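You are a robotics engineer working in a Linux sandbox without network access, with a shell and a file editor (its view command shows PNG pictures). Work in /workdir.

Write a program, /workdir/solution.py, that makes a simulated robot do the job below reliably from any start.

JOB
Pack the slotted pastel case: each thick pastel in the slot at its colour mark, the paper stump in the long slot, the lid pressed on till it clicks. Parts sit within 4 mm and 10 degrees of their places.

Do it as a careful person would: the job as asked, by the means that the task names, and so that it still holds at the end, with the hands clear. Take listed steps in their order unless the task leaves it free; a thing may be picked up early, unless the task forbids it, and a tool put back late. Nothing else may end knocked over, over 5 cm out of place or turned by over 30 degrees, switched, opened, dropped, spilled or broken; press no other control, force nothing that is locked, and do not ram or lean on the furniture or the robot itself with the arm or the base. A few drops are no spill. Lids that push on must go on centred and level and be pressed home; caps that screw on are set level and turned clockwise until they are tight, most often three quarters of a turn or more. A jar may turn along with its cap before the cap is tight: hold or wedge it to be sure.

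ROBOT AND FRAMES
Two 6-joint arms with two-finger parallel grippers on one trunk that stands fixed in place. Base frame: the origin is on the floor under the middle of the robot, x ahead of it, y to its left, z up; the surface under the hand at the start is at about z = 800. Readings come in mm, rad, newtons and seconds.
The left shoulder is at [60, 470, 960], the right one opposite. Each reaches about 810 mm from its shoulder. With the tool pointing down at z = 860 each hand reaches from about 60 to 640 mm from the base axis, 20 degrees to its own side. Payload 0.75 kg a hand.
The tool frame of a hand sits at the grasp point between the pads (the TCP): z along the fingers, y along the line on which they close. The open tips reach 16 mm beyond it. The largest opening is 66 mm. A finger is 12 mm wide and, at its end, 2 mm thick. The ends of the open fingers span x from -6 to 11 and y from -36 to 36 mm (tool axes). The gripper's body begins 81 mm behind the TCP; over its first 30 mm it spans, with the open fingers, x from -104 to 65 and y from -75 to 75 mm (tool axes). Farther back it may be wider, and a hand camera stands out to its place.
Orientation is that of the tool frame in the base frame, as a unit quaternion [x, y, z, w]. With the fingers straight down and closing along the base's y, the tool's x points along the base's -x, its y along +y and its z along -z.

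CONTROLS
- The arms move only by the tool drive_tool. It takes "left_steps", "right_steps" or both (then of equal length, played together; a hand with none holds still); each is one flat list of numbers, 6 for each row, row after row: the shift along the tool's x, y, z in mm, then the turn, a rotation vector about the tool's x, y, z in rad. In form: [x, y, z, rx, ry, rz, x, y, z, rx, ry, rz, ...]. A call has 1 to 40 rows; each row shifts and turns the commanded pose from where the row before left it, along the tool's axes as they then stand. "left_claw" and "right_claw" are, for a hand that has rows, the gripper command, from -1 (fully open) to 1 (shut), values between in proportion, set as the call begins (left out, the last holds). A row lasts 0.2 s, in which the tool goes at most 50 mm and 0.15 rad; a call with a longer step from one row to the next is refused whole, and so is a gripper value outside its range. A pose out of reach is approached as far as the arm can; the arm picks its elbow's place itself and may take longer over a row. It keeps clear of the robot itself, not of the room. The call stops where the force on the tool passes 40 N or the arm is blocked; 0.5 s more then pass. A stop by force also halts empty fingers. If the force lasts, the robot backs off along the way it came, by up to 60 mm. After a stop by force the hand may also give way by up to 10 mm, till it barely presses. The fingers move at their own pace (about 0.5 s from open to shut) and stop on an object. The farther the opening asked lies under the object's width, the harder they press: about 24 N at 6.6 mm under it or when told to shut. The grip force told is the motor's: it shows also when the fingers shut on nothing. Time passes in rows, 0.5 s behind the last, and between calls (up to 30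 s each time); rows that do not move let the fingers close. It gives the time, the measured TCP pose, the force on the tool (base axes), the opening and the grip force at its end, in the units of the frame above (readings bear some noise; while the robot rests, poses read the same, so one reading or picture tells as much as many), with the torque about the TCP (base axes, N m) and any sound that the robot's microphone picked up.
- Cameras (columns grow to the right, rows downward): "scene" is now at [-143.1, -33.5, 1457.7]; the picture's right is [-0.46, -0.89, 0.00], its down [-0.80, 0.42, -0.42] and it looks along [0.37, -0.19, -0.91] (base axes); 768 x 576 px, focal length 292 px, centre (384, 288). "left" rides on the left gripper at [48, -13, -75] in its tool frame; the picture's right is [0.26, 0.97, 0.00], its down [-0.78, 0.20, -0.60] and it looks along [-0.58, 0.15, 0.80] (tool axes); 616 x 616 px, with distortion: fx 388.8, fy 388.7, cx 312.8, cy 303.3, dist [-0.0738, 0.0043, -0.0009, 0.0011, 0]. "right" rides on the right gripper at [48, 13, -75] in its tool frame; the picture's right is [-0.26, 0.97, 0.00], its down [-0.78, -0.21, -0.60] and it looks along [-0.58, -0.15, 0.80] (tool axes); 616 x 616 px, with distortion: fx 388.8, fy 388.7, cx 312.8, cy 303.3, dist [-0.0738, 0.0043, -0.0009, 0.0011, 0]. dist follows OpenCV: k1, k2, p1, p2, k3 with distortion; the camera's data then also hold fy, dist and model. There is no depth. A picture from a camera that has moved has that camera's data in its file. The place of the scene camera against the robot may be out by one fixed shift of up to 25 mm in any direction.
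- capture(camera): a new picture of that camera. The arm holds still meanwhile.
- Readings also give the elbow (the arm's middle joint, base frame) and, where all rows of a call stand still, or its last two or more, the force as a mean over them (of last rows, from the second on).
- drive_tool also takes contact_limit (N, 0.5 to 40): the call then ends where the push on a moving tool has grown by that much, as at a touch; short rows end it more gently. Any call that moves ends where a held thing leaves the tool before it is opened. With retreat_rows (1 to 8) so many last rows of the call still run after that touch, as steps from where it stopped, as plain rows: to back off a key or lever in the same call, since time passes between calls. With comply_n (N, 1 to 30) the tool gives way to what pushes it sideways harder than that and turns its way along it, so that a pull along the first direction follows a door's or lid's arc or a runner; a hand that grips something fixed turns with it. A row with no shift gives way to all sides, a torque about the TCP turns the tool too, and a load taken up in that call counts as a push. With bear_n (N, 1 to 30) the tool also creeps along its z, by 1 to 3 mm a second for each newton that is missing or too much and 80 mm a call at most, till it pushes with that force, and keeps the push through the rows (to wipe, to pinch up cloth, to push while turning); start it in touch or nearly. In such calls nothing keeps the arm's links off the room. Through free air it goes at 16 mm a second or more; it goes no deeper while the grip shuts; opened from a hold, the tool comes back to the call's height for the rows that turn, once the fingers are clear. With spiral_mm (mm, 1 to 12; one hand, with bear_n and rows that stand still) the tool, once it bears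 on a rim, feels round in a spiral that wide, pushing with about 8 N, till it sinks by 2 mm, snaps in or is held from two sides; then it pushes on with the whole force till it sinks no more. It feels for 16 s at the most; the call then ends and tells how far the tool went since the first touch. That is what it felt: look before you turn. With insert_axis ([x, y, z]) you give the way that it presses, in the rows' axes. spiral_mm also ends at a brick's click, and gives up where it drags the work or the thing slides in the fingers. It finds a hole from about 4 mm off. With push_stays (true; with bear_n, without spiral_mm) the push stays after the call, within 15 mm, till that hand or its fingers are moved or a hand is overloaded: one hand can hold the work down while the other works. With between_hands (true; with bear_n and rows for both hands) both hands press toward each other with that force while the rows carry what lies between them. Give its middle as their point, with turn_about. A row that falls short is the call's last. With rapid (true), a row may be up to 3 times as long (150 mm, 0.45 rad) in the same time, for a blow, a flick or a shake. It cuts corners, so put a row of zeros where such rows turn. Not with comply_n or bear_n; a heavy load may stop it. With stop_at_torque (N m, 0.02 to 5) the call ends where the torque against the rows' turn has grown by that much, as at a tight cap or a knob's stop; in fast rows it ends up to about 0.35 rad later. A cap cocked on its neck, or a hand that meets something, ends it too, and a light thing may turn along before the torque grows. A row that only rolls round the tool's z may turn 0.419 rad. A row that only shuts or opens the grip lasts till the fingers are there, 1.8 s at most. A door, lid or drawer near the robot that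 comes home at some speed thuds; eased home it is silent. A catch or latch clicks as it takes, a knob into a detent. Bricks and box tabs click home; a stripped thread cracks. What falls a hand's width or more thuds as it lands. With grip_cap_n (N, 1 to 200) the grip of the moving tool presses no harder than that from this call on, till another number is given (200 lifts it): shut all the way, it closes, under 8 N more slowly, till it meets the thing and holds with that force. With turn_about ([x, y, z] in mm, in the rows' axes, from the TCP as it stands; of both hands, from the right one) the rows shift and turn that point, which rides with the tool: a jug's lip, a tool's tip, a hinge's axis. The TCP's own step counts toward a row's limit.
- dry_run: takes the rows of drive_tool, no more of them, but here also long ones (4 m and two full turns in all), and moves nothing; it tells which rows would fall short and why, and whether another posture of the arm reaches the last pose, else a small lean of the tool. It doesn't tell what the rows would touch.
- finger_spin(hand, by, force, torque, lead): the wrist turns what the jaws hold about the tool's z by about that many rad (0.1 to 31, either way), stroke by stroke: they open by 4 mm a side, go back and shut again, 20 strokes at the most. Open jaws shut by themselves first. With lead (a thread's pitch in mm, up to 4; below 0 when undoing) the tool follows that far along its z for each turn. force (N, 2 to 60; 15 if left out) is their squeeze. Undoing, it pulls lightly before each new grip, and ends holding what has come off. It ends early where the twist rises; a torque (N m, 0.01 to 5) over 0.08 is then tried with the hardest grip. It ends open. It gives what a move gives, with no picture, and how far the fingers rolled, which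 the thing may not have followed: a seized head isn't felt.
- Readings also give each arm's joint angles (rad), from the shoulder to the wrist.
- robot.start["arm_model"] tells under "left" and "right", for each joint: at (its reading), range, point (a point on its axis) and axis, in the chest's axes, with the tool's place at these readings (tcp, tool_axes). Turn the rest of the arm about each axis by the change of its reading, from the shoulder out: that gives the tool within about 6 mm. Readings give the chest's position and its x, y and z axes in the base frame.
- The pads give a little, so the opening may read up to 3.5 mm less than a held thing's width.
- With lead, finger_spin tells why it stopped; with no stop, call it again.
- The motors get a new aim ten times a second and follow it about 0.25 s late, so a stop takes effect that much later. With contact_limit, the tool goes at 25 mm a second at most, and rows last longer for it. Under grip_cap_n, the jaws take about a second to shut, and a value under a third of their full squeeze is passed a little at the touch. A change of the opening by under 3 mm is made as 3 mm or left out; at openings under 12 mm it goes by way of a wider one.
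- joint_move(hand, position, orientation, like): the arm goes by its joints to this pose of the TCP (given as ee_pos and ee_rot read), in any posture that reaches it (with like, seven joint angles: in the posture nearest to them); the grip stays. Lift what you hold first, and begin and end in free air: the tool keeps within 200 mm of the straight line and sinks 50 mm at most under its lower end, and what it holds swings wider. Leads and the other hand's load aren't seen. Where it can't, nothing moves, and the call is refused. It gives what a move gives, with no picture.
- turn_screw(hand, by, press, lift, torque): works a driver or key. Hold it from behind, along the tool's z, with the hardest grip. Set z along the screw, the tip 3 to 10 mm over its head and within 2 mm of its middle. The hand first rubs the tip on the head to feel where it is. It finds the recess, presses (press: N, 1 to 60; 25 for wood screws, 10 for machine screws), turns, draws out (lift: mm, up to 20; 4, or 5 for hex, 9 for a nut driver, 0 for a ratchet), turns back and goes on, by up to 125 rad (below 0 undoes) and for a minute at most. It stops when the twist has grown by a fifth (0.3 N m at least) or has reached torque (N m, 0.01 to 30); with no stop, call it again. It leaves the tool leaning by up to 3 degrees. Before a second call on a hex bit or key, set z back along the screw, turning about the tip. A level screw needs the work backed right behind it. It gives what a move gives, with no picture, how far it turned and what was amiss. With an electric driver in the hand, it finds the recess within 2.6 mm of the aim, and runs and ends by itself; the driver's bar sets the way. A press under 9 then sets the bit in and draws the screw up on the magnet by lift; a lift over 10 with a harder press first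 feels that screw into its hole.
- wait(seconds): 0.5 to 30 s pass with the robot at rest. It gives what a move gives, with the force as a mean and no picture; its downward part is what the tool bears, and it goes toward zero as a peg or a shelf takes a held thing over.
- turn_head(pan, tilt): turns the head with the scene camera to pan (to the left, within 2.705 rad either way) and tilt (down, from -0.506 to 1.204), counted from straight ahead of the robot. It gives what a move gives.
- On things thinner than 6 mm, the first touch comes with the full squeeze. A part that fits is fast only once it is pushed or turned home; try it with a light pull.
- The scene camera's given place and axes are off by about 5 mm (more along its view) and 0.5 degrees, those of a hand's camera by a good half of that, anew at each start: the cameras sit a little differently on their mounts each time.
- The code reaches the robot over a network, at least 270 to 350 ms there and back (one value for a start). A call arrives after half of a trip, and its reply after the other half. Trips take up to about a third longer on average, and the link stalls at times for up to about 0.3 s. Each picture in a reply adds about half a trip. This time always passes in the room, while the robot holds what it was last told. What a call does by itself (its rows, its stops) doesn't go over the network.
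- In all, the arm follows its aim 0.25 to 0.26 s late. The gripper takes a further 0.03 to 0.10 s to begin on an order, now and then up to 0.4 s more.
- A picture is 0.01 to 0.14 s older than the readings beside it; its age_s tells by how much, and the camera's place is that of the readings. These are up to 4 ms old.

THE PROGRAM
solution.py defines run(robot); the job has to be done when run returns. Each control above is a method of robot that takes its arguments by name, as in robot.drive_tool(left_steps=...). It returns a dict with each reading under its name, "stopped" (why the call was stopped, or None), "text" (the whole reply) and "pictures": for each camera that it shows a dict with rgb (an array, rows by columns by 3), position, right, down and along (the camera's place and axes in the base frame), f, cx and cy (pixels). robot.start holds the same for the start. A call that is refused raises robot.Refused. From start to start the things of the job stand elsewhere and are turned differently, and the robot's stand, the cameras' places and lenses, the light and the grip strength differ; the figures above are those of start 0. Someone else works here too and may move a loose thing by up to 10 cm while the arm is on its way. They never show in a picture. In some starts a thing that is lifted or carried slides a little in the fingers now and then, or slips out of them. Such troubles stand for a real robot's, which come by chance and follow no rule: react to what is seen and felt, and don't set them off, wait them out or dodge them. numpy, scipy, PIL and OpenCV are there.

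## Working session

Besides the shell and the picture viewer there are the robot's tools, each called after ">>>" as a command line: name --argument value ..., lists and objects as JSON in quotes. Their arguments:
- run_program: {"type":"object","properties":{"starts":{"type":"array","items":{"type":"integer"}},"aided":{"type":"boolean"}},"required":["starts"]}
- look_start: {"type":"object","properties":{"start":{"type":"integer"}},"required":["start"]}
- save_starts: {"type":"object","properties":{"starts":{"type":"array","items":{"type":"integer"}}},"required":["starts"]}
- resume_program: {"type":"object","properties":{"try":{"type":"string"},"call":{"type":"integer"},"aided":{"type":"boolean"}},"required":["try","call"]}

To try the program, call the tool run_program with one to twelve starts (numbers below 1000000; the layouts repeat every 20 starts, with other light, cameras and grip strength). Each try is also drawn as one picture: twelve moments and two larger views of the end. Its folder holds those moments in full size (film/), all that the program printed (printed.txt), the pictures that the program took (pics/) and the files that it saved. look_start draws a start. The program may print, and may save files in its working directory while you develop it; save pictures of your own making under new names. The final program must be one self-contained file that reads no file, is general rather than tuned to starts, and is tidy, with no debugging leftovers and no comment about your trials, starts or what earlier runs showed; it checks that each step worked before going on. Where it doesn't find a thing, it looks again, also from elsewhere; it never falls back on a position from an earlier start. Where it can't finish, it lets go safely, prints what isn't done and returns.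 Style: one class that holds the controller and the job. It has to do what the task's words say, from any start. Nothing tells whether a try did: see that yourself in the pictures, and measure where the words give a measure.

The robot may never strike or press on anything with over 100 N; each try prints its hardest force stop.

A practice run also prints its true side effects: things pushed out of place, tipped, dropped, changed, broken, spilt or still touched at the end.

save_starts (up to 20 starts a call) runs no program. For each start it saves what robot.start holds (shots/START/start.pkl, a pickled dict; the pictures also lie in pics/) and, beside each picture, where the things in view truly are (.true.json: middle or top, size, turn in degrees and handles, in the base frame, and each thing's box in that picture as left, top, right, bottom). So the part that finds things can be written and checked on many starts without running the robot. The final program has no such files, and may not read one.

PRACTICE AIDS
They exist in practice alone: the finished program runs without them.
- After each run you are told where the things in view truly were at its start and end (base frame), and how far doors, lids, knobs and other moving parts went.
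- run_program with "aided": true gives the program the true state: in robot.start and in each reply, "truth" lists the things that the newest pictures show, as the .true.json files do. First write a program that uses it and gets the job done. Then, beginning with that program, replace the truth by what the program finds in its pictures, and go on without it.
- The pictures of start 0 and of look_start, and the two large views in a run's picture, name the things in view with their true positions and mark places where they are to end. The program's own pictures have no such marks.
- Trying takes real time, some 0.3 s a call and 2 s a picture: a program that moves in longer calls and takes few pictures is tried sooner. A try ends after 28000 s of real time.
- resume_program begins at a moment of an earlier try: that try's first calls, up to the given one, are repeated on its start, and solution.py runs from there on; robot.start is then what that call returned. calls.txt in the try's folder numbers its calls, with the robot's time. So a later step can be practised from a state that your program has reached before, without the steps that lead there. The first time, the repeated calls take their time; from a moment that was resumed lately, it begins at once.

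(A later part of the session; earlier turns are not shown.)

```bash
cd /workdir && cat src/a_geometry.py
```

```text
"""Pack the slotted pastel case: twelve pastels, the paper stump, then the lid.

The arms' readings are off by degrees, so each hand calibrates itself: edge models of the case,
the board, the lid and the fingers are fitted to its pictures, and a Kalman filter keeps the joint
offsets, the camera mounts and the places of these things.  Pastels and the stump ("rods") are found
by their outlines and told apart by their colours.  Lengths are in mm, angles in rad.
"""
from itertools import product
from types import SimpleNamespace

import cv2
import numpy as np
from scipy.optimize import linear_sum_assignment
from scipy.spatial.transform import Rotation

HANDS = ("left", "right")
SIDE = {"left": 1, "right": -1}
OTHER = {"left": "right", "right": "left"}
X, Y, Z = np.eye(3)

# The robot.
JOINTS = [0, 1, 3, 4, 5, 6]
FRICTION = np.array([1.9, 10.7, 6.3, 2.2, 3.5, 2.0]) / 1000   # a little under each joint's dead band
FINGERS_DOWN = np.diag([-1.0, 1.0, -1.0])
FULL_OPENING = 66.0
TIP = np.array([3.1, 0.0, 17.0])       # middle between the finger ends, in the tool frame
TIP_HALF_WIDTH, TIP_THICKNESS = 4.9, 1.5
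WIDENING, THICKENING = 0.21, 0.425     # growth of a finger per mm back from its end
BODY = np.array(list(product((-104, 65), (-75, 75), (-81, -111))), float)
EASY_STRETCH, MAX_STRETCH = 584.0, 598.0   # shoulder to wrist

# The things, each in its own frame: x along its long side, z up from the table.
TABLE_Z = 800.0
CASE_HALF, LIP_HALF, CASE_INNER = (137.0, 75.5), (130.9, 69.2), (128.3, 66.5)
FOOT_Z, SHOULDER_Z, LIP_Z, FOAM_Z, LABEL_Z = 3.5, 15.6, 21.0, 16.0, 16.6
LABEL_X, LABEL_HALF = (-123.8, 88.0), 14.1
MARK_HALF, MARK_Y = 14.55, (5.8, 13.3)
SLOT_X, SLOT_Y, LONG_SLOT_X, SEAT_Z = 36.0 * np.arange(-3, 3), 40.3, 108.0, 17.0
BOARD_HALF, BOARD_Z, RIB_Z, GROOVE_Z = (140.0, 75.0), 6.0, 10.0, 14.0
GROOVE_X = np.array([-119.5, -78.0, -39.0, 0.0, 39.0, 78.0, 117.0])
LID_Z, LID_SEAT_Z, HANDLE_HALF, HANDLE_Z = 20.0, 17.0, (34.6, 7.45), 43.0
PASTEL_HALF, STUMP_HALF, RADIUS, ROUNDING = 22.6, 64.0, 8.1, 2.5
STUMP_BODY, STUMP_APEX = 38.0, 66.0
PASTEL_PLAY, STUMP_PLAY = 3.1, 2.3     # either way along their slots

# Where a thing has to be for the arm that works on it: middle and half sizes.
REACH = {"board": ((430, 210), (200, 280)), "case": ((430, -100), (200, 280)), "lid": ((430, -420), (200, 240))}

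# The colour marks as printed on the case's label, row by row from its pale end.
MARKS = {1: ("white", "grey", "teal", "blue", "purple", "black"),
         -1: ("cream", "yellow", "pink", "orange", "red", "brown")}
STUMP = "stump"
NAMES = MARKS[1] + MARKS[-1] + (STUMP,)
PALE = ("white", "grey", "cream")

# Places where a rod can lie along y: the thing, and the rod's middle in its frame.
SLOTS = {name: ("case", (x, row * SLOT_Y, SEAT_Z)) for row in MARKS for name, x in zip(MARKS[row], SLOT_X)}
SLOTS[STUMP] = ("case", (LONG_SLOT_X, 0.0, SEAT_Z))
GROOVES = [("board", (x, y, GROOVE_Z)) for x in GROOVE_X for y in (-37.0, 37.0, 0.0)]

# Colours as lightness and two hues (see `tones`), each against the board's.
TONES = {"white": (0.19, -0.04, -0.19), "grey": (-0.15, -0.03, -0.17), "teal": (-0.55, -1.38, -0.06),
         "blue": (-0.64, -0.6, -1.14), "purple": (-0.69, 0.66, -1.17), "black": (-1.15, 0.05, -0.09),
         "cream": (0.09, 0.01, 0.05), "yellow": (-0.25, 0.09, 1.3), "pink": (-0.09, 0.5, -0.21),
         "orange": (-0.52, 0.85, 0.91), "red": (-0.86, 1.7, 0.1), "brown": (-1.03, 0.68, 0.37),
         STUMP: (-0.15, 0.03, -0.11)}
FOAM_TONE = (-0.45, 0.03, -0.07)
SURE = 0.42                            # an outline so like a rod's needs no second look
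BOARD_SAMPLES = np.array(list(product(np.arange(-134, 135, 4), np.arange(-70, 71, 4), [BOARD_Z])))
FOAM_SAMPLES = np.array([(rib + x, row * y, FOAM_Z) for rib, x, row, y
                         in product(SLOT_X + 18, (-3, 0, 3), MARKS, np.arange(22, 59, 4))])

# Handling the rods.
GRIP_FORCE, GRIP_DEPTH = 14.0, 5.0     # the open fingers pass a rod's axis by this much at most
PASS_X, PASS_HEIGHT, PASS_ROLL, PASS_OFFSET, PASS_DEPTH = 420.0, 62.0, 0.96, 11.5, 7.0
STUMP_GRIP = -23.0                     # held so far off its middle, the stump shows the camera its near point
HOVER, CARRY_HEIGHT = 35.0, 60.0
PICK_CLEARANCE, DROP_CLEARANCE = 1.5, 2.2   # under the finger ends
SINK = 2.5                             # half shut, the fingers go this much deeper
ATTEMPTS = 10
LID_HAND, LID_GRIP_Z, LID_LIFT = "right", 32.0, 22.0

# Where each unknown stands in the filter's state.
STATE = {"left": np.arange(0, 12), "right": np.arange(12, 24), "case": np.arange(24, 27),
         "board": np.arange(27, 30), "lid": np.arange(30, 33), "table": np.arange(33, 34)}
ARM_SPREAD = [0.015, 0.02, 0.015, 0.03, 0.03, 0.08, 3.0, 3.0, 5.0, 0.003, 0.003, 0.003]
ARM_DRIFT = [0.0003] * 6 + [0.0] * 6
PLAY = [0.35] * 3 + [0.002] * 3        # what the offsets leave unexplained in one picture


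class Setback(Exception):
    """A step has not worked; the robot has to look round again."""


# ---------------------------------------------------------------- geometry

def turn(vector):
    return cv2.Rodrigues(np.asarray(vector, float))[0]


def turn_vector(rotation):
    return Rotation.from_matrix(rotation).as_rotvec()


def unit(vectors):
    return vectors / np.maximum(np.linalg.norm(vectors, axis=-1, keepdims=True), 1e-9)


def pose(rotation, position):
    result = np.eye(4)
    result[:3, :3], result[:3, 3] = rotation, position
    return result


def invert(frame):
    return pose(frame[:3, :3].T, -frame[:3, :3].T @ frame[:3, 3])


def apply(frame, points):
    return np.asarray(points, float) @ frame[:3, :3].T + frame[:3, 3]


def shifted(frame, shift):
    return pose(frame[:3, :3], frame[:3, 3] + shift)


def twist(six):
    return pose(turn(six[3:]), six[:3])


def untwist(frame):
    return np.r_[frame[:3, 3], turn_vector(frame[:3, :3])]


def pose_error(goal, actual):
    """Shift and turn, in base axes, that lead from one pose to another."""
    return np.r_[goal[:3, 3] - actual[:3, 3], turn_vector(goal[:3, :3] @ actual[:3, :3].T)]


def advanced(frame, change):
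    return pose(turn(change[3:]) @ frame[:3, :3], frame[:3, 3] + change[:3])


def heading(axis):
    return np.arctan2(axis[1], axis[0])


def frame_along(axis):
    """Axes with x along the given one and y level."""
    across = unit(np.cross(Z, axis))
    return np.c_[axis, across, np.cross(axis, across)]


def grip_axes(axis, pitch=0.0, roll=0.0):
    """Tool axes that close across an axis; the fingers lean along it by pitch, round it by roll."""
    return frame_along(axis) @ turn(roll * X) @ turn(-pitch * Y) @ FINGERS_DOWN


def make_grip(offset, pitch, depth=GRIP_DEPTH):
    """A rod's middle and axis in the tool frame when it is held off its middle by leaning fingers."""
    axis, down = np.array([[-np.cos(pitch), 0, np.sin(pitch)], [np.sin(pitch), 0, np.cos(pitch)]])
    return SimpleNamespace(centre=TIP - depth * down - offset * axis, axis=axis)


def tool_for(grip, centre, axis, roll=0.0):
    """The tool pose that has a gripped rod lie with this middle and axis."""
    axes = frame_along(axis) @ turn(roll * X) @ frame_along(grip.axis @ FINGERS_DOWN).T @ FINGERS_DOWN
    return pose(axes, centre - axes @ grip.centre)


def facing_left(frame):
    """A thing's frame, turned half round if need be so that its x points to the robot's left."""
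    return frame if frame[1, 0] > 0 else frame @ pose(turn(np.pi * Z), 0)


def tool_on_lid(grip, lid):
    """The tool pose that has the lid, gripped by its handle, lie in this frame."""
    return tool_for(grip, apply(lid, LID_GRIP_Z * Z), lid[:3, 0], np.arcsin(lid[2, 1]))


def backed(tool, distance):
    return shifted(tool, -distance * tool[:3, 2])


def claw(opening):
    return float(np.clip(1 - 2 * opening / FULL_OPENING, -1, 1))


# ---------------------------------------------------------------- pictures

def camera_pose(picture):
    axes = np.array([picture["right"], picture["down"], picture["along"]], float).T
    return pose(Rotation.from_matrix(axes).as_matrix(), picture["position"])


def project(picture, points):
    """Pixels of points given in the camera's frame."""
    depth = np.maximum(points[..., 2], 1.0)
    x, y = points[..., 0] / depth, points[..., 1] / depth
    k1, k2, p1, p2, _ = picture.get("dist", [0] * 5)
    r2 = np.minimum(x * x + y * y, 2.5)
    gain = 1 + k1 * r2 + k2 * r2 * r2
    column = picture["f"] * (x * gain + 2 * p1 * x * y + p2 * (r2 + 2 * x * x)) + picture["cx"]
    row = picture.get("fy", picture["f"]) * (y * gain + p1 * (r2 + 2 * y * y) + 2 * p2 * x * y)
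    return np.stack([column, row + picture["cy"]], -1)


def sample(image, pixels):
    """Bilinear values of an image at an array of pixels with two leading dimensions."""
    return cv2.remap(image, np.clip(pixels, -9, 9999).astype(np.float32), None, cv2.INTER_LINEAR)


def tones(rgb):
    """Lightness and two hues on a log scale, on which shadows change little but the lightness."""
    red, green, blue = np.moveaxis(np.log(np.asarray(rgb, np.float32) + 12), -1, 0)
    return np.stack([(red + green + blue) / 3, 1.5 * (red - green), 1.5 * (green - blue)], -1)


def make_view(picture, camera, hand=None):
    """A picture with what the fits need: smoothed colours, edge channels, a map of unhidden pixels."""
    rgb = cv2.GaussianBlur(picture["rgb"].astype(np.float32), (0, 0), 0.7)
    channels = np.dstack([rgb[..., 0] - 0.7 * rgb[..., 2], rgb.mean(2), rgb.min(2), 50 * np.log(rgb.mean(2) + 15)])
    clear = np.pad(np.ones(np.subtract(rgb.shape[:2], 6), np.float32), 3)
    return SimpleNamespace(picture=picture, camera=camera, hand=hand, rgb=rgb, channels=channels, clear=clear,
                           tones=tones(rgb), palette=None)


def hide(view, points, margin=5):
    """Mark as hidden what lies behind the hull of points given in the camera's frame."""
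    hull = cv2.convexHull(project(view.picture, points).astype(np.int32))
    cv2.fillConvexPoly(view.clear, hull, 0)
    cv2.polylines(view.clear, [hull], True, 0, 2 * margin)


def finger_points(side, opening, backs):
    """Corners of a finger's cross-sections at some distances from its end, in the tool frame."""
    return TIP + np.array([[end * (TIP_HALF_WIDTH + WIDENING * back),
                            side * (opening / 2 + outer * (TIP_THICKNESS + THICKENING * back)), -back]
                           for back, end, outer in product(backs, (-1, 1), (0, 1))])


def carriage_points(side, opening):
    return np.array([[x, side * (opening / 2 + y), z] for x, y, z in product((-12, 25), (4, 70), (-30, -55))])


def top_view(view, frame, height, half, scale):
    """The plane at a height in a frame, seen from above (columns along x, rows along y), and what shows of it."""
    xs, ys = (np.arange(-h, h + scale / 2, scale) for h in half)
    points = apply(invert(view.camera) @ frame, np.dstack([*np.meshgrid(xs, ys), np.full((len(ys), len(xs)), height)]))
    pixels = project(view.picture, points)
    blur = 0.4 * scale * view.picture["f"] / abs(view.camera[2, 3] - frame[2, 3])
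    rgb = cv2.GaussianBlur(view.rgb, (0, 0), blur) if blur > 0.9 else view.rgb
    return sample(rgb, pixels), ((sample(view.clear, pixels) > 0.99) & (points[..., 2] > 1)).astype(np.float32)


# ---------------------------------------------------------------- edge models

WOOD, BRIGHT, WHITE, DIM = range(4)


def edge_model(segments):
    """Points along segments (start, end, direction from light to dark, channel, spacing)."""
    parts = []
    for start, end, darker, channel, spacing in segments:
        start, run = np.asarray(start, float), np.subtract(end, start)
        count = max(1, round(np.linalg.norm(run) / spacing))
        points = start + np.outer((np.arange(count) + 0.5) / count, run)
        parts.append(np.c_[points, np.tile(np.r_[unit(run), darker, channel], (count, 1))])
    table = np.vstack(parts)
    return SimpleNamespace(points=table[:, :3], along=table[:, 3:6], darker=table[:, 6:9], channel=table[:, 9].astype(int))


def box_outline(eye, half, foot, top, channel, spacing=5.0, inward=False):
    """A box's outline from an eye: the foot of the sides that face it, the top of the others."""
    segments = []
    for (axis, run), side in product(((0, 1), (1, 0)), (-1, 1)):
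        outward = side * np.eye(3)[axis]
        middle = outward * half[axis] + Z * (foot if side * eye[axis] > half[axis] else top)
        reach = np.eye(3)[run] * (half[run] - 3)
        segments.append((middle - reach, middle + reach, -outward if inward else outward, channel, spacing))
    return segments


def case_edges(eye):
    def spread(segment):
        return (segment[0] - eye) @ segment[2] / (eye[2] - segment[0][2])

    segments = [max(pair, key=spread) for pair in zip(box_outline(eye, CASE_HALF, FOOT_Z, SHOULDER_Z, WOOD),
                                                      box_outline(eye, LIP_HALF, LIP_Z, LIP_Z, WOOD))]
    label = LABEL_Z * Z
    for x, side in product(SLOT_X[:5] + 18, (-1, 1)):
        rib = label + [x, side * LABEL_HALF, 0]
        segments.append((rib - 4 * X, rib + 4 * X, side * Y, BRIGHT, 2))
    for x, side, half in ((LABEL_X[0], -1, 11), (LABEL_X[1], 1, 3)):
        segments.append((label + [x, -half, 0], label + [x, half, 0], side * X, BRIGHT, 2))
    for column, row in ((2, 1), (3, 1), (4, 1), (5, 1), (3, -1), (4, -1), (5, -1)):
        mark = label + SLOT_X[column] * X
        segments.append((mark + [-12, row * MARK_Y[0], 0], mark + [12, row * MARK_Y[0], 0], row * Y, WHITE, 4))
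        for side in (-1, 1) if column < 5 else (-1,):
            end = mark + side * MARK_HALF * X
            segments.append((end + 7 * row * Y, end + 12 * row * Y, -side * X, WHITE, 1.25))
    return edge_model(segments)


def board_edges(eye):
    return edge_model(box_outline(eye, BOARD_HALF, 0, BOARD_Z, DIM))


def lid_edges(eye):
    return edge_model(box_outline(eye, CASE_HALF, 0, LID_Z - 1, WOOD)
                      + box_outline(eye, HANDLE_HALF, LID_Z, HANDLE_Z, BRIGHT, 3, inward=True))


def held_lid_edges(eye):
    """From so near, the handle shows both its foot and its rounded top."""
    segments = box_outline(eye, CASE_HALF, 0, LID_Z - 1, WOOD)
    for foot in (LID_Z, HANDLE_Z - 1.5):
        handle = box_outline(eye, HANDLE_HALF, foot, HANDLE_Z - 0.6, BRIGHT, 1.0, inward=True)
        segments += handle[:2] + [(*side[:-1], 4.0) for side in handle[2:]]
    return edge_model(segments)


def finger_edges(_):
    segments = []
    for side in (-1, 1):
        end = TIP + side * FULL_OPENING / 2 * Y
        segments.append((end - 4 * X, end + 4 * X, -Z, BRIGHT, 1.3))
        far, near = end - TIP_HALF_WIDTH * X, end + [TIP_HALF_WIDTH, side * TIP_THICKNESS, 0]
        for corner, run, darker in ((far, np.array([-WIDENING, 0, -1]), X),
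                                    (near, np.array([WIDENING, side * THICKENING, -1]), -X - side * Y)):
            segments.append((corner + 2 * run, corner + 30 * run, darker, BRIGHT, 2))
    return edge_model(segments)


EDGES = {"case": case_edges, "board": board_edges, "lid": lid_edges}


def find_edges(view, camera, model, reach, clear):
    """Look across each model point for its edge: which points show, their pixels, normals and offsets."""
    local = invert(camera)
    points = apply(local, model.points)
    pixels = project(view.picture, points)
    shown = np.flatnonzero((points[:, 2] > 10) & (sample(clear, pixels[None])[0] > 0.99))
    if not len(shown):
        return shown, pixels[:0], pixels[:0], np.zeros(0), np.zeros(0, bool)
    points, pixels = points[shown], pixels[shown]
    along, darker = (project(view.picture, points + 0.1 * direction[shown] @ local[:3, :3].T) - pixels
                     for direction in (model.along, model.darker))
    along = unit(along)
    normal = along[:, ::-1] * [-1, 1]
    normal *= np.where((darker * normal).sum(1) < 0, -1, 1)[:, None]
    steps = np.arange(-reach - 1, reach + 1.1, 0.5)
    line = pixels[:, None] + steps[:, None] * normal[:, None]
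    profile = sum(sample(view.channels, line + side * along[:, None]) for side in (-1, 0, 1)) / 3
    rows = np.arange(len(shown))
    profile = profile[rows, :, model.channel[shown]]
    fall = (profile[:, :-2] - profile[:, 2:]) * np.exp(-0.25 * (steps[1:-1] / reach) ** 2)
    fall *= sample(clear, line)[:, 1:-1] > 0.99
    peak = np.clip(fall.argmax(1), 1, fall.shape[1] - 2)
    before, best, after = (fall[rows, peak + k] for k in (-1, 0, 1))
    offset = steps[1:-1][peak] + 0.25 * np.clip((before - after) / np.minimum(before - 2 * best + after, -1e-6), -2, 2)
    return shown, pixels, normal, offset, best > 4


def fit_edges(view, edges_of, camera_of, prior, spread, reaches, start=None, clear=None, near=180.0):
    """Fit the unknowns that place the camera in a model's frame, from their prior and its covariance.

    Nearer than `near`, the model's own faults outweigh the picture's grain.
    """
    value, weight = np.array(prior if start is None else start, float), np.linalg.inv(spread)
    probes = np.diag(np.minimum(0.1 * np.sqrt(np.diag(spread)), 1e-3))
    for reach in reaches:
        camera = camera_of(value)
        model = edges_of(camera[:3, 3])
        shown, pixels, normal, offset, found = find_edges(view, camera, model, reach, view.clear if clear is None else clear)
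        slopes = np.stack([((project(view.picture, apply(invert(camera_of(value + probe)), model.points[shown])) - pixels)
                            * normal).sum(1) / probe.sum() for probe in probes], 1)
        step = np.zeros(len(value))
        slack = np.maximum(1, near / apply(invert(camera), model.points[shown])[:, 2])
        for scale in np.array([0.5, 0.3, 0.2, 0.15, 0.15]) * reach:
            trust = found / (slack ** 2 + ((offset - slopes @ step) / max(scale, 0.5)) ** 2) / max(1.0, reach / 4) ** 2
            information = weight + slopes.T @ (slopes * trust[:, None])
            step = np.linalg.solve(information, slopes.T @ (offset * trust) + weight @ (prior - value))
        value = value + step
    agree = found & (abs(offset - slopes @ step) < 1.3 * slack)
    outline, groups = np.isin(model.channel[shown], (WOOD, DIM)), [model.darker[shown] @ way > 0.7 for way in (X, -X, Y, -Y)]
    groups = [group & outline for group in groups] + [group & (model.channel[shown] == WHITE) for group in groups]
    sides = np.array([group.sum() >= 7 for group in groups])
    return SimpleNamespace(value=value, spread=np.linalg.inv(information), camera=camera_of(value),
                           shown=len(shown), count=int(agree.sum()),
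                           share=min((agree[group].mean() for group, seen in zip(groups, sides) if seen), default=0.0),
                           corner=sides[:2].any() and sides[2:4].any(), sides=sides[:4].sum(),
                           surprise=float((value - prior) @ weight @ (value - prior)))


def fit_held_lid(view, camera, lid):
    """The lid's frame in the tool's: about where it was, unless its edges clearly show that it has slid."""
    def moved(value):
        return lid @ pose(np.eye(3), LID_GRIP_Z * Z) @ twist(value) @ pose(np.eye(3), -LID_GRIP_Z * Z)

    def fit(doubt, reaches, start=None):
        return fit_edges(view, held_lid_edges, lambda value: invert(moved(value)) @ camera, np.zeros(6),
                         np.diag(np.square(doubt)), reaches, start)

    fits = [fit((1, 0.4, 0.7, 0.004, 0.008, 0.004), (8, 5, 3))]
    fits += [fit((6, 0.6, 3, 0.01, 0.05, 0.01), (20, 12, 8, 5, 3), (slide, 0, 0, 0, tilt, 0))
             for slide, tilt in product((0, -5, 5, -10, 10), (0, -0.06, 0.06))]
    best = max(fits, key=lambda fit: fit.count - 0.3 * fit.surprise + 11 * (fit is fits[0]))
    return moved(best.value) if best.count > 0.55 * best.shown else None


def label_runs_right(view, camera):
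    """Whether the case, seen by a camera placed in its frame, has its pale marks at the end where they belong."""
    pale = np.array(list(product(SLOT_X[:3], (-9.5, 9.5), [LABEL_Z])))[:, None] + np.outer((-8, 0, 8), X)
    pixels = project(view.picture, apply(invert(camera), np.stack([pale, pale * [-1, 1, 1]]).reshape(2, -1, 3)))
    shown, (first, last) = (sample(view.clear, pixels) > 0.99).all(0), sample(view.tones, pixels)[..., 0]
    return shown.sum() >= 4 and np.median((first - last)[shown]) > 0.1


def plan_of(name, scale):
    """A rough picture of a thing on the dark table, from above, and the area that counts."""
    xs = np.arange(-180, 180 + scale / 2, scale)
    x, y = np.meshgrid(xs, xs)

    def inside(half, middle=(0, 0)):
        return (abs(x - middle[0]) < half[0]) & (abs(y - middle[1]) < half[1])

    plan = np.zeros((*x.shape, 3), np.float32) + np.float32([45, 38, 30])
    plan[inside(CASE_HALF)] = (225, 215, 180) if name == "board" else (215, 155, 85)
    if name == "board":
        for groove, row in product(GROOVE_X[1:], (-37, 37)):
            plan[inside((9, PASTEL_HALF), (groove, row))] = (150, 130, 105)
    if name == "lid":
        plan[inside(HANDLE_HALF)] = (105, 65, 45)
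    if name == "case":
        plan[inside(CASE_INNER)] = (100, 95, 78)
        plan[inside((np.ptp(LABEL_X) / 2, LABEL_HALF), (np.mean(LABEL_X), 0))] = (240, 232, 210)
        plan[inside((54, LABEL_HALF), (36, 0)) & (abs(y) > MARK_Y[0])] = (140, 105, 110)
    return plan_channels(plan, name), inside(np.add(CASE_HALF, 14)).astype(np.float32)


def plan_channels(rgb, name):
    """What plans are matched by: light and warmth, for the pale board mostly its contrast with the table."""
    light, warmth = rgb.mean(2) / 255, (rgb[..., 0] - rgb[..., 2]) / 255
    if name == "board":
        light, warmth = 0.5 * np.log(2 * light + 0.2), 0.1 * warmth / (light + 0.1)
    return cv2.GaussianBlur(np.dstack([light, warmth]), (0, 0), 0.7)


def match_plan(view, name, middle, half, count=3, scale=4.0):
    """Best places (score, x, y, yaw) of a thing in a view, by correlation with its plan."""
    image, seen = top_view(view, pose(np.eye(3), middle), 12.0, np.add(half, 180), scale)
    image = plan_channels(image, name) * seen[..., None]
    plan, area = plan_of(name, scale)
    planes, squares, centre = cv2.split(image), (image * image).sum(2), (len(area) - 1) / 2

    def correlate(picture, pattern):
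        return cv2.matchTemplate(picture, pattern, cv2.TM_CCORR)

    places = []
    for yaw in np.radians(np.arange(-180, 180 if name == "case" else 0, 6)):
        spin = cv2.getRotationMatrix2D((centre, centre), -np.degrees(yaw), 1)
        mask = cv2.warpAffine(area, spin, area.shape)
        pattern = cv2.warpAffine(plan, spin, area.shape)
        total = np.maximum(correlate(seen, mask), 1)
        both = correlate(image, pattern * mask[..., None])
        own, theirs = correlate(squares, mask), correlate(seen, (pattern * pattern).sum(2) * mask)
        for plane, colour in zip(planes, cv2.split(pattern)):
            a, b = correlate(plane, mask), correlate(seen, colour * mask)
            both, own, theirs = both - a * b / total, own - a * a / total, theirs - b * b / total
        score = both / np.sqrt(np.maximum(own, 0.003 * total) * np.maximum(theirs, 0.003 * total))
        score *= np.minimum(1, total / area.sum() / 0.7) ** 0.5
        for _ in range(2):
            _, peak, _, spot = cv2.minMaxLoc(score)
            places.append((peak, *(middle[:2] - half + scale * np.array(spot)), yaw))
            cv2.circle(score, spot, round(28 / scale), -1, -1)
    best = []
    for place in sorted(places, reverse=True):
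        if all(np.hypot(*np.subtract(place[1:3], kept[1:3])) > 25 or np.cos(place[3] - kept[3]) < 0.95 for kept in best):
            best.append(place)
    return best[:count]


def fit_fallen_lid(view, near):
    """The frame of the lid near a point, where it may lie flat, on the case or leaning against it."""
    fits = []
    for (_, x, y, yaw), (height, tilt) in product(match_plan(view, "lid", near, (120, 120)),
                                                  ((0, 0), (LIP_Z, 0), (12, -0.1), (12, 0.1), (18, -0.14), (18, 0.14))):
        lid = facing_left(pose(turn(yaw * Z), [x, y, near[2] - LID_Z]))
        fit = fit_edges(view, lid_edges, lambda value: invert(lid @ twist(value)) @ view.camera, [0, 0, height, 0, tilt, 0],
                        np.diag(np.square((10, 10, 8, 0.04, 0.06, 0.08))), (24, 16, 10, 6, 4, 3))
        if fit.count > max(70, 0.65 * fit.shown) and fit.sides >= 3:
            fits.append((fit.count, lid @ twist(fit.value)))
    return max(fits, key=lambda fit: fit[0], default=(0, None))[1]
```

```bash
cd /workdir && cat src/b_rods.py
```

```text
# ---------------------------------------------------------------- rods in pictures

PIECE_WEIGHTS = np.repeat([1, 1.5], [8, 4])


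def rod_outline(eye, centres, axes, half):
    """Outline points and outward directions of many rods from one eye: (rod, piece, point, xyz).

    Four pieces run along each side, then two across each end.
    """
    axis, toward = axes[:, None, None], (eye - centres)[:, None, None]
    along = (toward * axis).sum(-1, keepdims=True)
    up, near = unit(toward - along * axis), RADIUS / np.linalg.norm(toward - along * axis, axis=-1, keepdims=True)
    side, signs = np.cross(axis, up), np.float32([-1, 1])[:, None, None]
    flank = near * up + signs.repeat(4, 0) * np.sqrt(np.maximum(1 - near ** 2, 0)) * side
    body = STUMP_BODY if half == STUMP_HALF else half - ROUNDING
    sides = np.tile(np.linspace(-body, body, 16, dtype=np.float32), 2).reshape(8, 4, 1) * axis + RADIUS * flank
    signs, across = signs.repeat(2, 0), np.tile(np.linspace(-0.75, 0.75, 8, dtype=np.float32), 2).reshape(4, 4, 1)
    if half == STUMP_HALF:
        width, taper = abs(across) + 0.15, STUMP_APEX - body
        rise = np.clip((STUMP_APEX - signs * along) * near / taper, -0.9, 0.9)
        radial = rise * up + np.sign(across) * np.sqrt(1 - rise ** 2) * side
        ends = signs * (STUMP_APEX - taper * width) * axis + RADIUS * width * radial
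        outward = unit(taper * radial + signs * RADIUS * axis) * np.ones_like(width)
    else:
        rim, height = np.sign(half - signs * along) * up, np.sqrt(1 - across ** 2)
        ends = signs * body * axis + (RADIUS - ROUNDING) * (height * rim + across * side)
        outward = unit(np.cross(toward - ends, height * side - across * rim))
        outward *= np.sign((outward * signs * axis).sum(-1, keepdims=True))
        ends += ROUNDING * outward
    return (centres[:, None, None] + np.concatenate([sides, ends], 1),
            np.concatenate([np.broadcast_to(flank, sides.shape), outward], 1))


def rod_face(eye, centres, axes, half, rows, lanes):
    """Points on the side of many rods that faces an eye: (rod, row, lane, xyz)."""
    axis, toward = axes[:, None, None], (eye - centres)[:, None, None]
    up = unit(toward - (toward * axis).sum(-1, keepdims=True) * axis)
    along = min(0.72 * half, 0.85 * STUMP_BODY) * np.linspace(-1, 1, rows, dtype=np.float32)[:, None, None]
    across = np.float32(lanes)[:, None]
    return centres[:, None, None] + along * axis + RADIUS * (np.sqrt(1 - across ** 2) * up + across * np.cross(axis, up))


def look_up(view, points):
    """The tones at an array of points in the camera's frame, and which of them are not behind the fingers."""
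    pixels = project(view.picture, points).reshape(len(points), -1, 2)
    return sample(view.tones, pixels).reshape(points.shape), sample(view.free, pixels).reshape(points.shape[:-1]) > 0.99


def roughness(view, centres, axes, half):
    """How uneven the faces of many rods, given in the camera's frame, look."""
    face, rows = look_up(view, rod_face(0, centres, axes, half, 10 if half == PASTEL_HALF else 22, (-0.45, 0, 0.45)))
    rows = rows.all(2)[:, 2:] & rows.all(2)[:, :-2]
    changes = (np.linalg.norm(np.diff(face[:, 1:].mean(2), axis=1), axis=-1) + abs(np.diff(face[..., 0], 2, axis=1)).mean(2)
               + 0.2 * abs(np.diff(face[:, 2:, :, 0], 2, axis=2))[..., 0])
    return ((changes * rows).sum(1) + 0.1) / (rows.sum(1) + 0.5)


def outline_evidence(view, camera, centres, axes, half, gap):
    """How well each outline piece of many rods stands out round a smooth inside (0 to 1), and whether it shows.

    On a held rod the fingers cast their shadows, so there the inside only has to match the view's palette.
    """
    local = invert(camera)
    centres, axes = np.float32(apply(local, centres)), np.float32(axes @ local[:3, :3].T)
    points, outward = rod_outline(0, centres, axes, half)
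    edge, shown = look_up(view, np.stack([points + gap * outward, points - gap * outward], 2))
    contrast = np.minimum(np.linalg.norm((edge[:, :, 0] - edge[:, :, 1]).mean(2), axis=-1), 0.6)
    unrest = 0.5 * np.linalg.norm(np.diff(edge[:, :, 1], 2, axis=2), axis=-1).mean(2)
    if view.palette is None:
        unrest += 2.5 * roughness(view, centres, axes, half)[:, None]
    else:
        inside, outside = (np.linalg.norm((look_up(view, points + step * outward)[0].mean(2)[:, :, None] - view.palette)
                                          * [0.5, 1, 1], axis=-1).min(2) for step in (-gap - 0.7, gap + 0.7))
        contrast, unrest = np.minimum(contrast, 0.1 + 3 * outside), unrest + 0.05 + 2 * inside
    return contrast / (contrast + 0.02 + unrest), shown.all((2, 3))


def outline_marks(sights, centres, axes, half, gap):
    """The evidence for the two sides and the two ends of many rods, and in how many views they show."""
    total, count = np.zeros((2, len(axes), 12))
    for view, camera in sights:
        inside = np.flatnonzero(sample(view.near_free, project(view.picture, apply(invert(camera), centres))[None])[0])
        if len(inside):
            evidence, shown = outline_evidence(view, camera, centres[inside], axes[inside], half, gap)
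            total[inside] += evidence * shown
            count[inside] += shown
    total, count = (np.add.reduceat(values, [0, 4, 8, 10], 1) / [4, 4, 2, 2] for values in (total, count))
    return (total + 0.06) / (count + 0.4), count


def likeness(marks, half):
    """How much like a rod an outline is.  A pastel shows mostly by its sides, the stump by its cones."""
    marks = np.concatenate([np.sort(marks[..., :2]), marks[..., 2:]], -1)
    weights = (0.3, 0.3, 0.2, 0.2) if half == PASTEL_HALF else (0.08, 0.32, 0.3, 0.3)
    return np.exp(np.log(marks + 0.1) @ weights) - 0.1


def fit_rod(sights, half, centre, axis, doubt, count=400):
    """The rod near a guess whose outline shows best in some views, each given with its camera's pose.

    The doubt is that along, across and above the guess, and that of its yaw and its tilt.
    """
    frame, noise = frame_along(axis), np.random.default_rng(0)
    mean, spread = np.zeros(5), np.eye(5)

    def rods(steps):
        steps = np.atleast_2d(steps) * doubt
        return centre + steps[:, :3] @ frame.T, unit(np.c_[np.ones(len(steps)), steps[:, 3:]]) @ frame.T

    for gap in (2.0, 1.7, 1.4, 1.1, 0.9, 0.8, 0.7):
        steps = noise.multivariate_normal(mean, spread, count)
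        score = -0.08 * (steps ** 2).sum(1)
        for view, camera in sights:
            evidence, shown = outline_evidence(view, camera, *rods(steps), half, gap)
            usual = (evidence * shown).sum(0) / np.maximum(shown.sum(0), 1)
            score += np.where(shown, evidence, usual) @ (PIECE_WEIGHTS * (shown.mean(0) > 0.7))
        best = steps[np.argsort(-score)[:count // 12]]
        mean, spread = best.mean(0), 1.3 * np.cov(best.T) + 0.1 * spread
    centres, axes = rods(mean)
    marks, seen = outline_marks(sights, centres, axes, half, 1.0)
    return SimpleNamespace(centre=centres[0], axis=axes[0], half=half, marks=marks[0], seen=seen[0],
                           likeness=likeness(marks[0], half), name=None, tone=None, support=None, examined=False, packed=False, stray=0.0, misses=0)


def fit_held_rod(view, camera, half, centre, axis):
    """The rod in the fingers: about where it was, unless its outline clearly shows that it has slid."""
    face = rod_face(camera[:3, 3], centre[None], axis[None], 0.75 * half, 8, (-0.7, -0.35, 0, 0.35, 0.7))
    view.free = view.near_free = np.ones_like(view.free)
    view.palette = look_up(view, apply(invert(camera), face))[0].reshape(-1, 3)
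    fits = [fit_rod([(view, camera)], half, centre, axis, (1.5, 0.5, 0.8, 0.01, 0.02))]
    fits += [fit_rod([(view, camera)], half, centre + slide * axis, axis, (2.0, 0.5, 0.8, 0.01, 0.05), 250)
             for slide in (0, -5, 5, -10, 10, -15, 15)]
    centres, axes = (np.array([getattr(fit, part) for fit in fits]) for part in ("centre", "axis"))
    evidence, shown = outline_evidence(view, camera, centres, axes, half, 0.5)
    gain = np.where(shown, evidence, 0.3) - np.where(shown[0], evidence[0], 0.6)
    gain = np.where(shown & shown[0], gain, np.minimum(gain, 0) * (shown | shown[0])) * PIECE_WEIGHTS
    slide, sides, ends = abs((centres - centre) @ axis), gain[:, :8].sum(1), gain[:, 8:].sum(1)
    gain = ends + np.where(slide > 3, np.minimum(sides, 0), sides)
    gain[1:] -= 0.55 + 0.03 * slide[1:]
    return fits[gain.argmax()]


def unburnt(tone):
    """How far the hues of some tones can be trusted, which they cannot where the green is burnt out."""
    green = np.exp(tone @ [1, -2 / 9, 2 / 9]) - 12
    return np.clip((252 - green) / 15, 0.02, 1)


def rod_tone(view, rod):
    """The lightness of the shadier half of a rod's face, the hues there, the other half's lightness; and their weights."""
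    face = rod_face(view.camera[:3, 3], rod.centre[None], rod.axis[None], rod.half, 12, np.linspace(-0.8, 0.8, 9))
    face, shown = look_up(view, apply(invert(view.camera), face[0]))
    face = face[shown.all(1)].reshape(-1, 3)
    if len(face) < 50:
        return None
    shady, bright = np.array_split(face[np.argsort(face[:, 0])], 2)
    shadiest = shady[:2 * len(shady) // 3]
    trust = unburnt(shadiest)
    return (np.r_[shady[:, 0].mean(), np.average(shadiest[:, 1:], 0, trust), bright[:, 0].mean()],
            np.r_[1, trust.mean(), trust.mean(), 1])


def scan_rods(sights, half, spots, count):
    """The best rough guesses (middle, axis) for rods that lie at some of the spots."""
    yaws = np.arange(0, np.pi, np.radians(15 if half == PASTEL_HALF else 5))
    axes = np.c_[np.cos(yaws), np.sin(yaws), 0 * yaws]
    scores = likeness(np.array([outline_marks(sights, spots, np.tile(axis, (len(spots), 1)), half, 2.5)[0]
                                for axis in axes]), half)
    guesses = []
    for _ in range(count):
        turned, best = np.unravel_index(scores.argmax(), scores.shape)
        guesses.append((spots[best], axes[turned]))
        local = abs((spots - spots[best]) @ frame_along(axes[turned]))
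        scores[np.ix_(abs(axes @ axes[turned]) > 0.8, (local[:, 0] < 0.5 * half) & (local[:, 1] < 7))] = -np.inf
    return guesses


def sights_of(views):
    return [(view, view.camera) for view in views]


def hide_rods(view, rods):
    for rod in rods:
        outline = rod_outline(view.camera[:3, 3], rod.centre[None], rod.axis[None], rod.half)[0]
        hide(view, apply(invert(view.camera), outline.reshape(-1, 3)), 3)


def rod_distance(one, other):
    """How near the axes of two rods come to each other."""
    first, second = (rod.centre + np.outer(np.linspace(-1, 1, 15) * (rod.half - RADIUS), rod.axis) for rod in (one, other))
    return np.linalg.norm(first[:, None] - second, axis=2).min()


def half_length(name):
    return STUMP_HALF if name == STUMP else PASTEL_HALF


def colour_misfit(tone, name):
    """How far a tone lies from a rod's colour, in units of its usual scatter."""
    colour = np.array(TONES[name])
    scatter = [0.07, 0.04, 0.04] + 0.12 * abs(colour) + 0.07 * np.linalg.norm(colour) + 0.12 * (name == "black")
    return np.linalg.norm((tone[:3] - colour) / scatter)


def wrong_hue(tone, name):
    hue = np.array(TONES[name][1:])
    return np.linalg.norm(tone[1:3] - hue) > 0.45 + 0.35 * np.linalg.norm(hue)


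def like_foam(tone):
    return np.linalg.norm(tone[1:3] - FOAM_TONE[1:]) < 0.3 and abs(tone[3] - FOAM_TONE[0]) < 0.29


def depth_of_colour(tone, name):
    """How far a tone lies on the way from what an empty place shows (0) to a rod's colour (1)."""
    if name == "black":
        return -tone[0] / 0.8
    way = np.subtract(TONES[name], FOAM_TONE) + [0.1, 0, 0]
    return (tone[[3, 1, 2]] - FOAM_TONE - [0.1, 0, 0]) @ way / (way @ way)


def likeness_as(rod, name):
    """On the dark table the black pastel shows faintly all round, while a shadow has one or two strong edges."""
    return likeness(np.minimum(rod.marks, 0.36), rod.half) if name == "black" else rod.likeness


def merit(rod, name):
    """How likely it is, on a log scale, that something seen is the named rod rather than none."""
    if rod.tone is None or rod.half != half_length(name):
        return -99.0
    return ((likeness_as(rod, name) - 0.2) / 0.03 - 4 * np.log1p(colour_misfit(rod.tone, name) ** 2 / 6)
            - 25 * max(0.55 - depth_of_colour(rod.tone, name), 0) - min((rod.stray / 15) ** 2, 6))


def convincing(rod):
    if rod.stray > 15 or rod.misses or colour_misfit(rod.tone, rod.name) > 3.5:
        return False
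    return likeness_as(rod, rod.name) > (0.275 if rod.examined and rod.name == "black" else 0.36 if rod.examined else SURE)


def sort_pale(rods):
    """Give out the pale pastels' names anew, by how they differ from each other: that holds in any light."""
    pale = [rod for rod in rods if rod.name in PALE and rod.tone is not None]
    names = [rod.name for rod in pale]
    suits = np.reshape([rod.tone[[3, 1, 2]] @ TONES[name] for rod in pale for name in names], (len(pale), len(pale)))
    for row, column in zip(*linear_sum_assignment(suits + 0.004 * np.eye(len(pale)), maximize=True)):
        pale[row].name = names[column]
    return rods


def name_rods(seen, names, settled):
    """Choose among things seen, apart from the settled rods, the ones that fit the names best."""
    kept = []
    for rod in sorted(seen, key=lambda rod: -max(merit(rod, name) + 3 * (name == STUMP) for name in NAMES)):
        if all(rod_distance(rod, other) > 12 for other in kept + settled):
            kept.append(rod)
    merits = np.reshape([max(merit(rod, name), 0) / (1 + rod.misses) for rod in kept for name in names], (len(kept), len(names)))
    chosen = [pair for pair in zip(*linear_sum_assignment(merits, maximize=True)) if merits[pair] > 0]
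    for row, column in chosen:
        kept[row].name = names[column]
    return sort_pale([kept[row] for row, _ in chosen])
```

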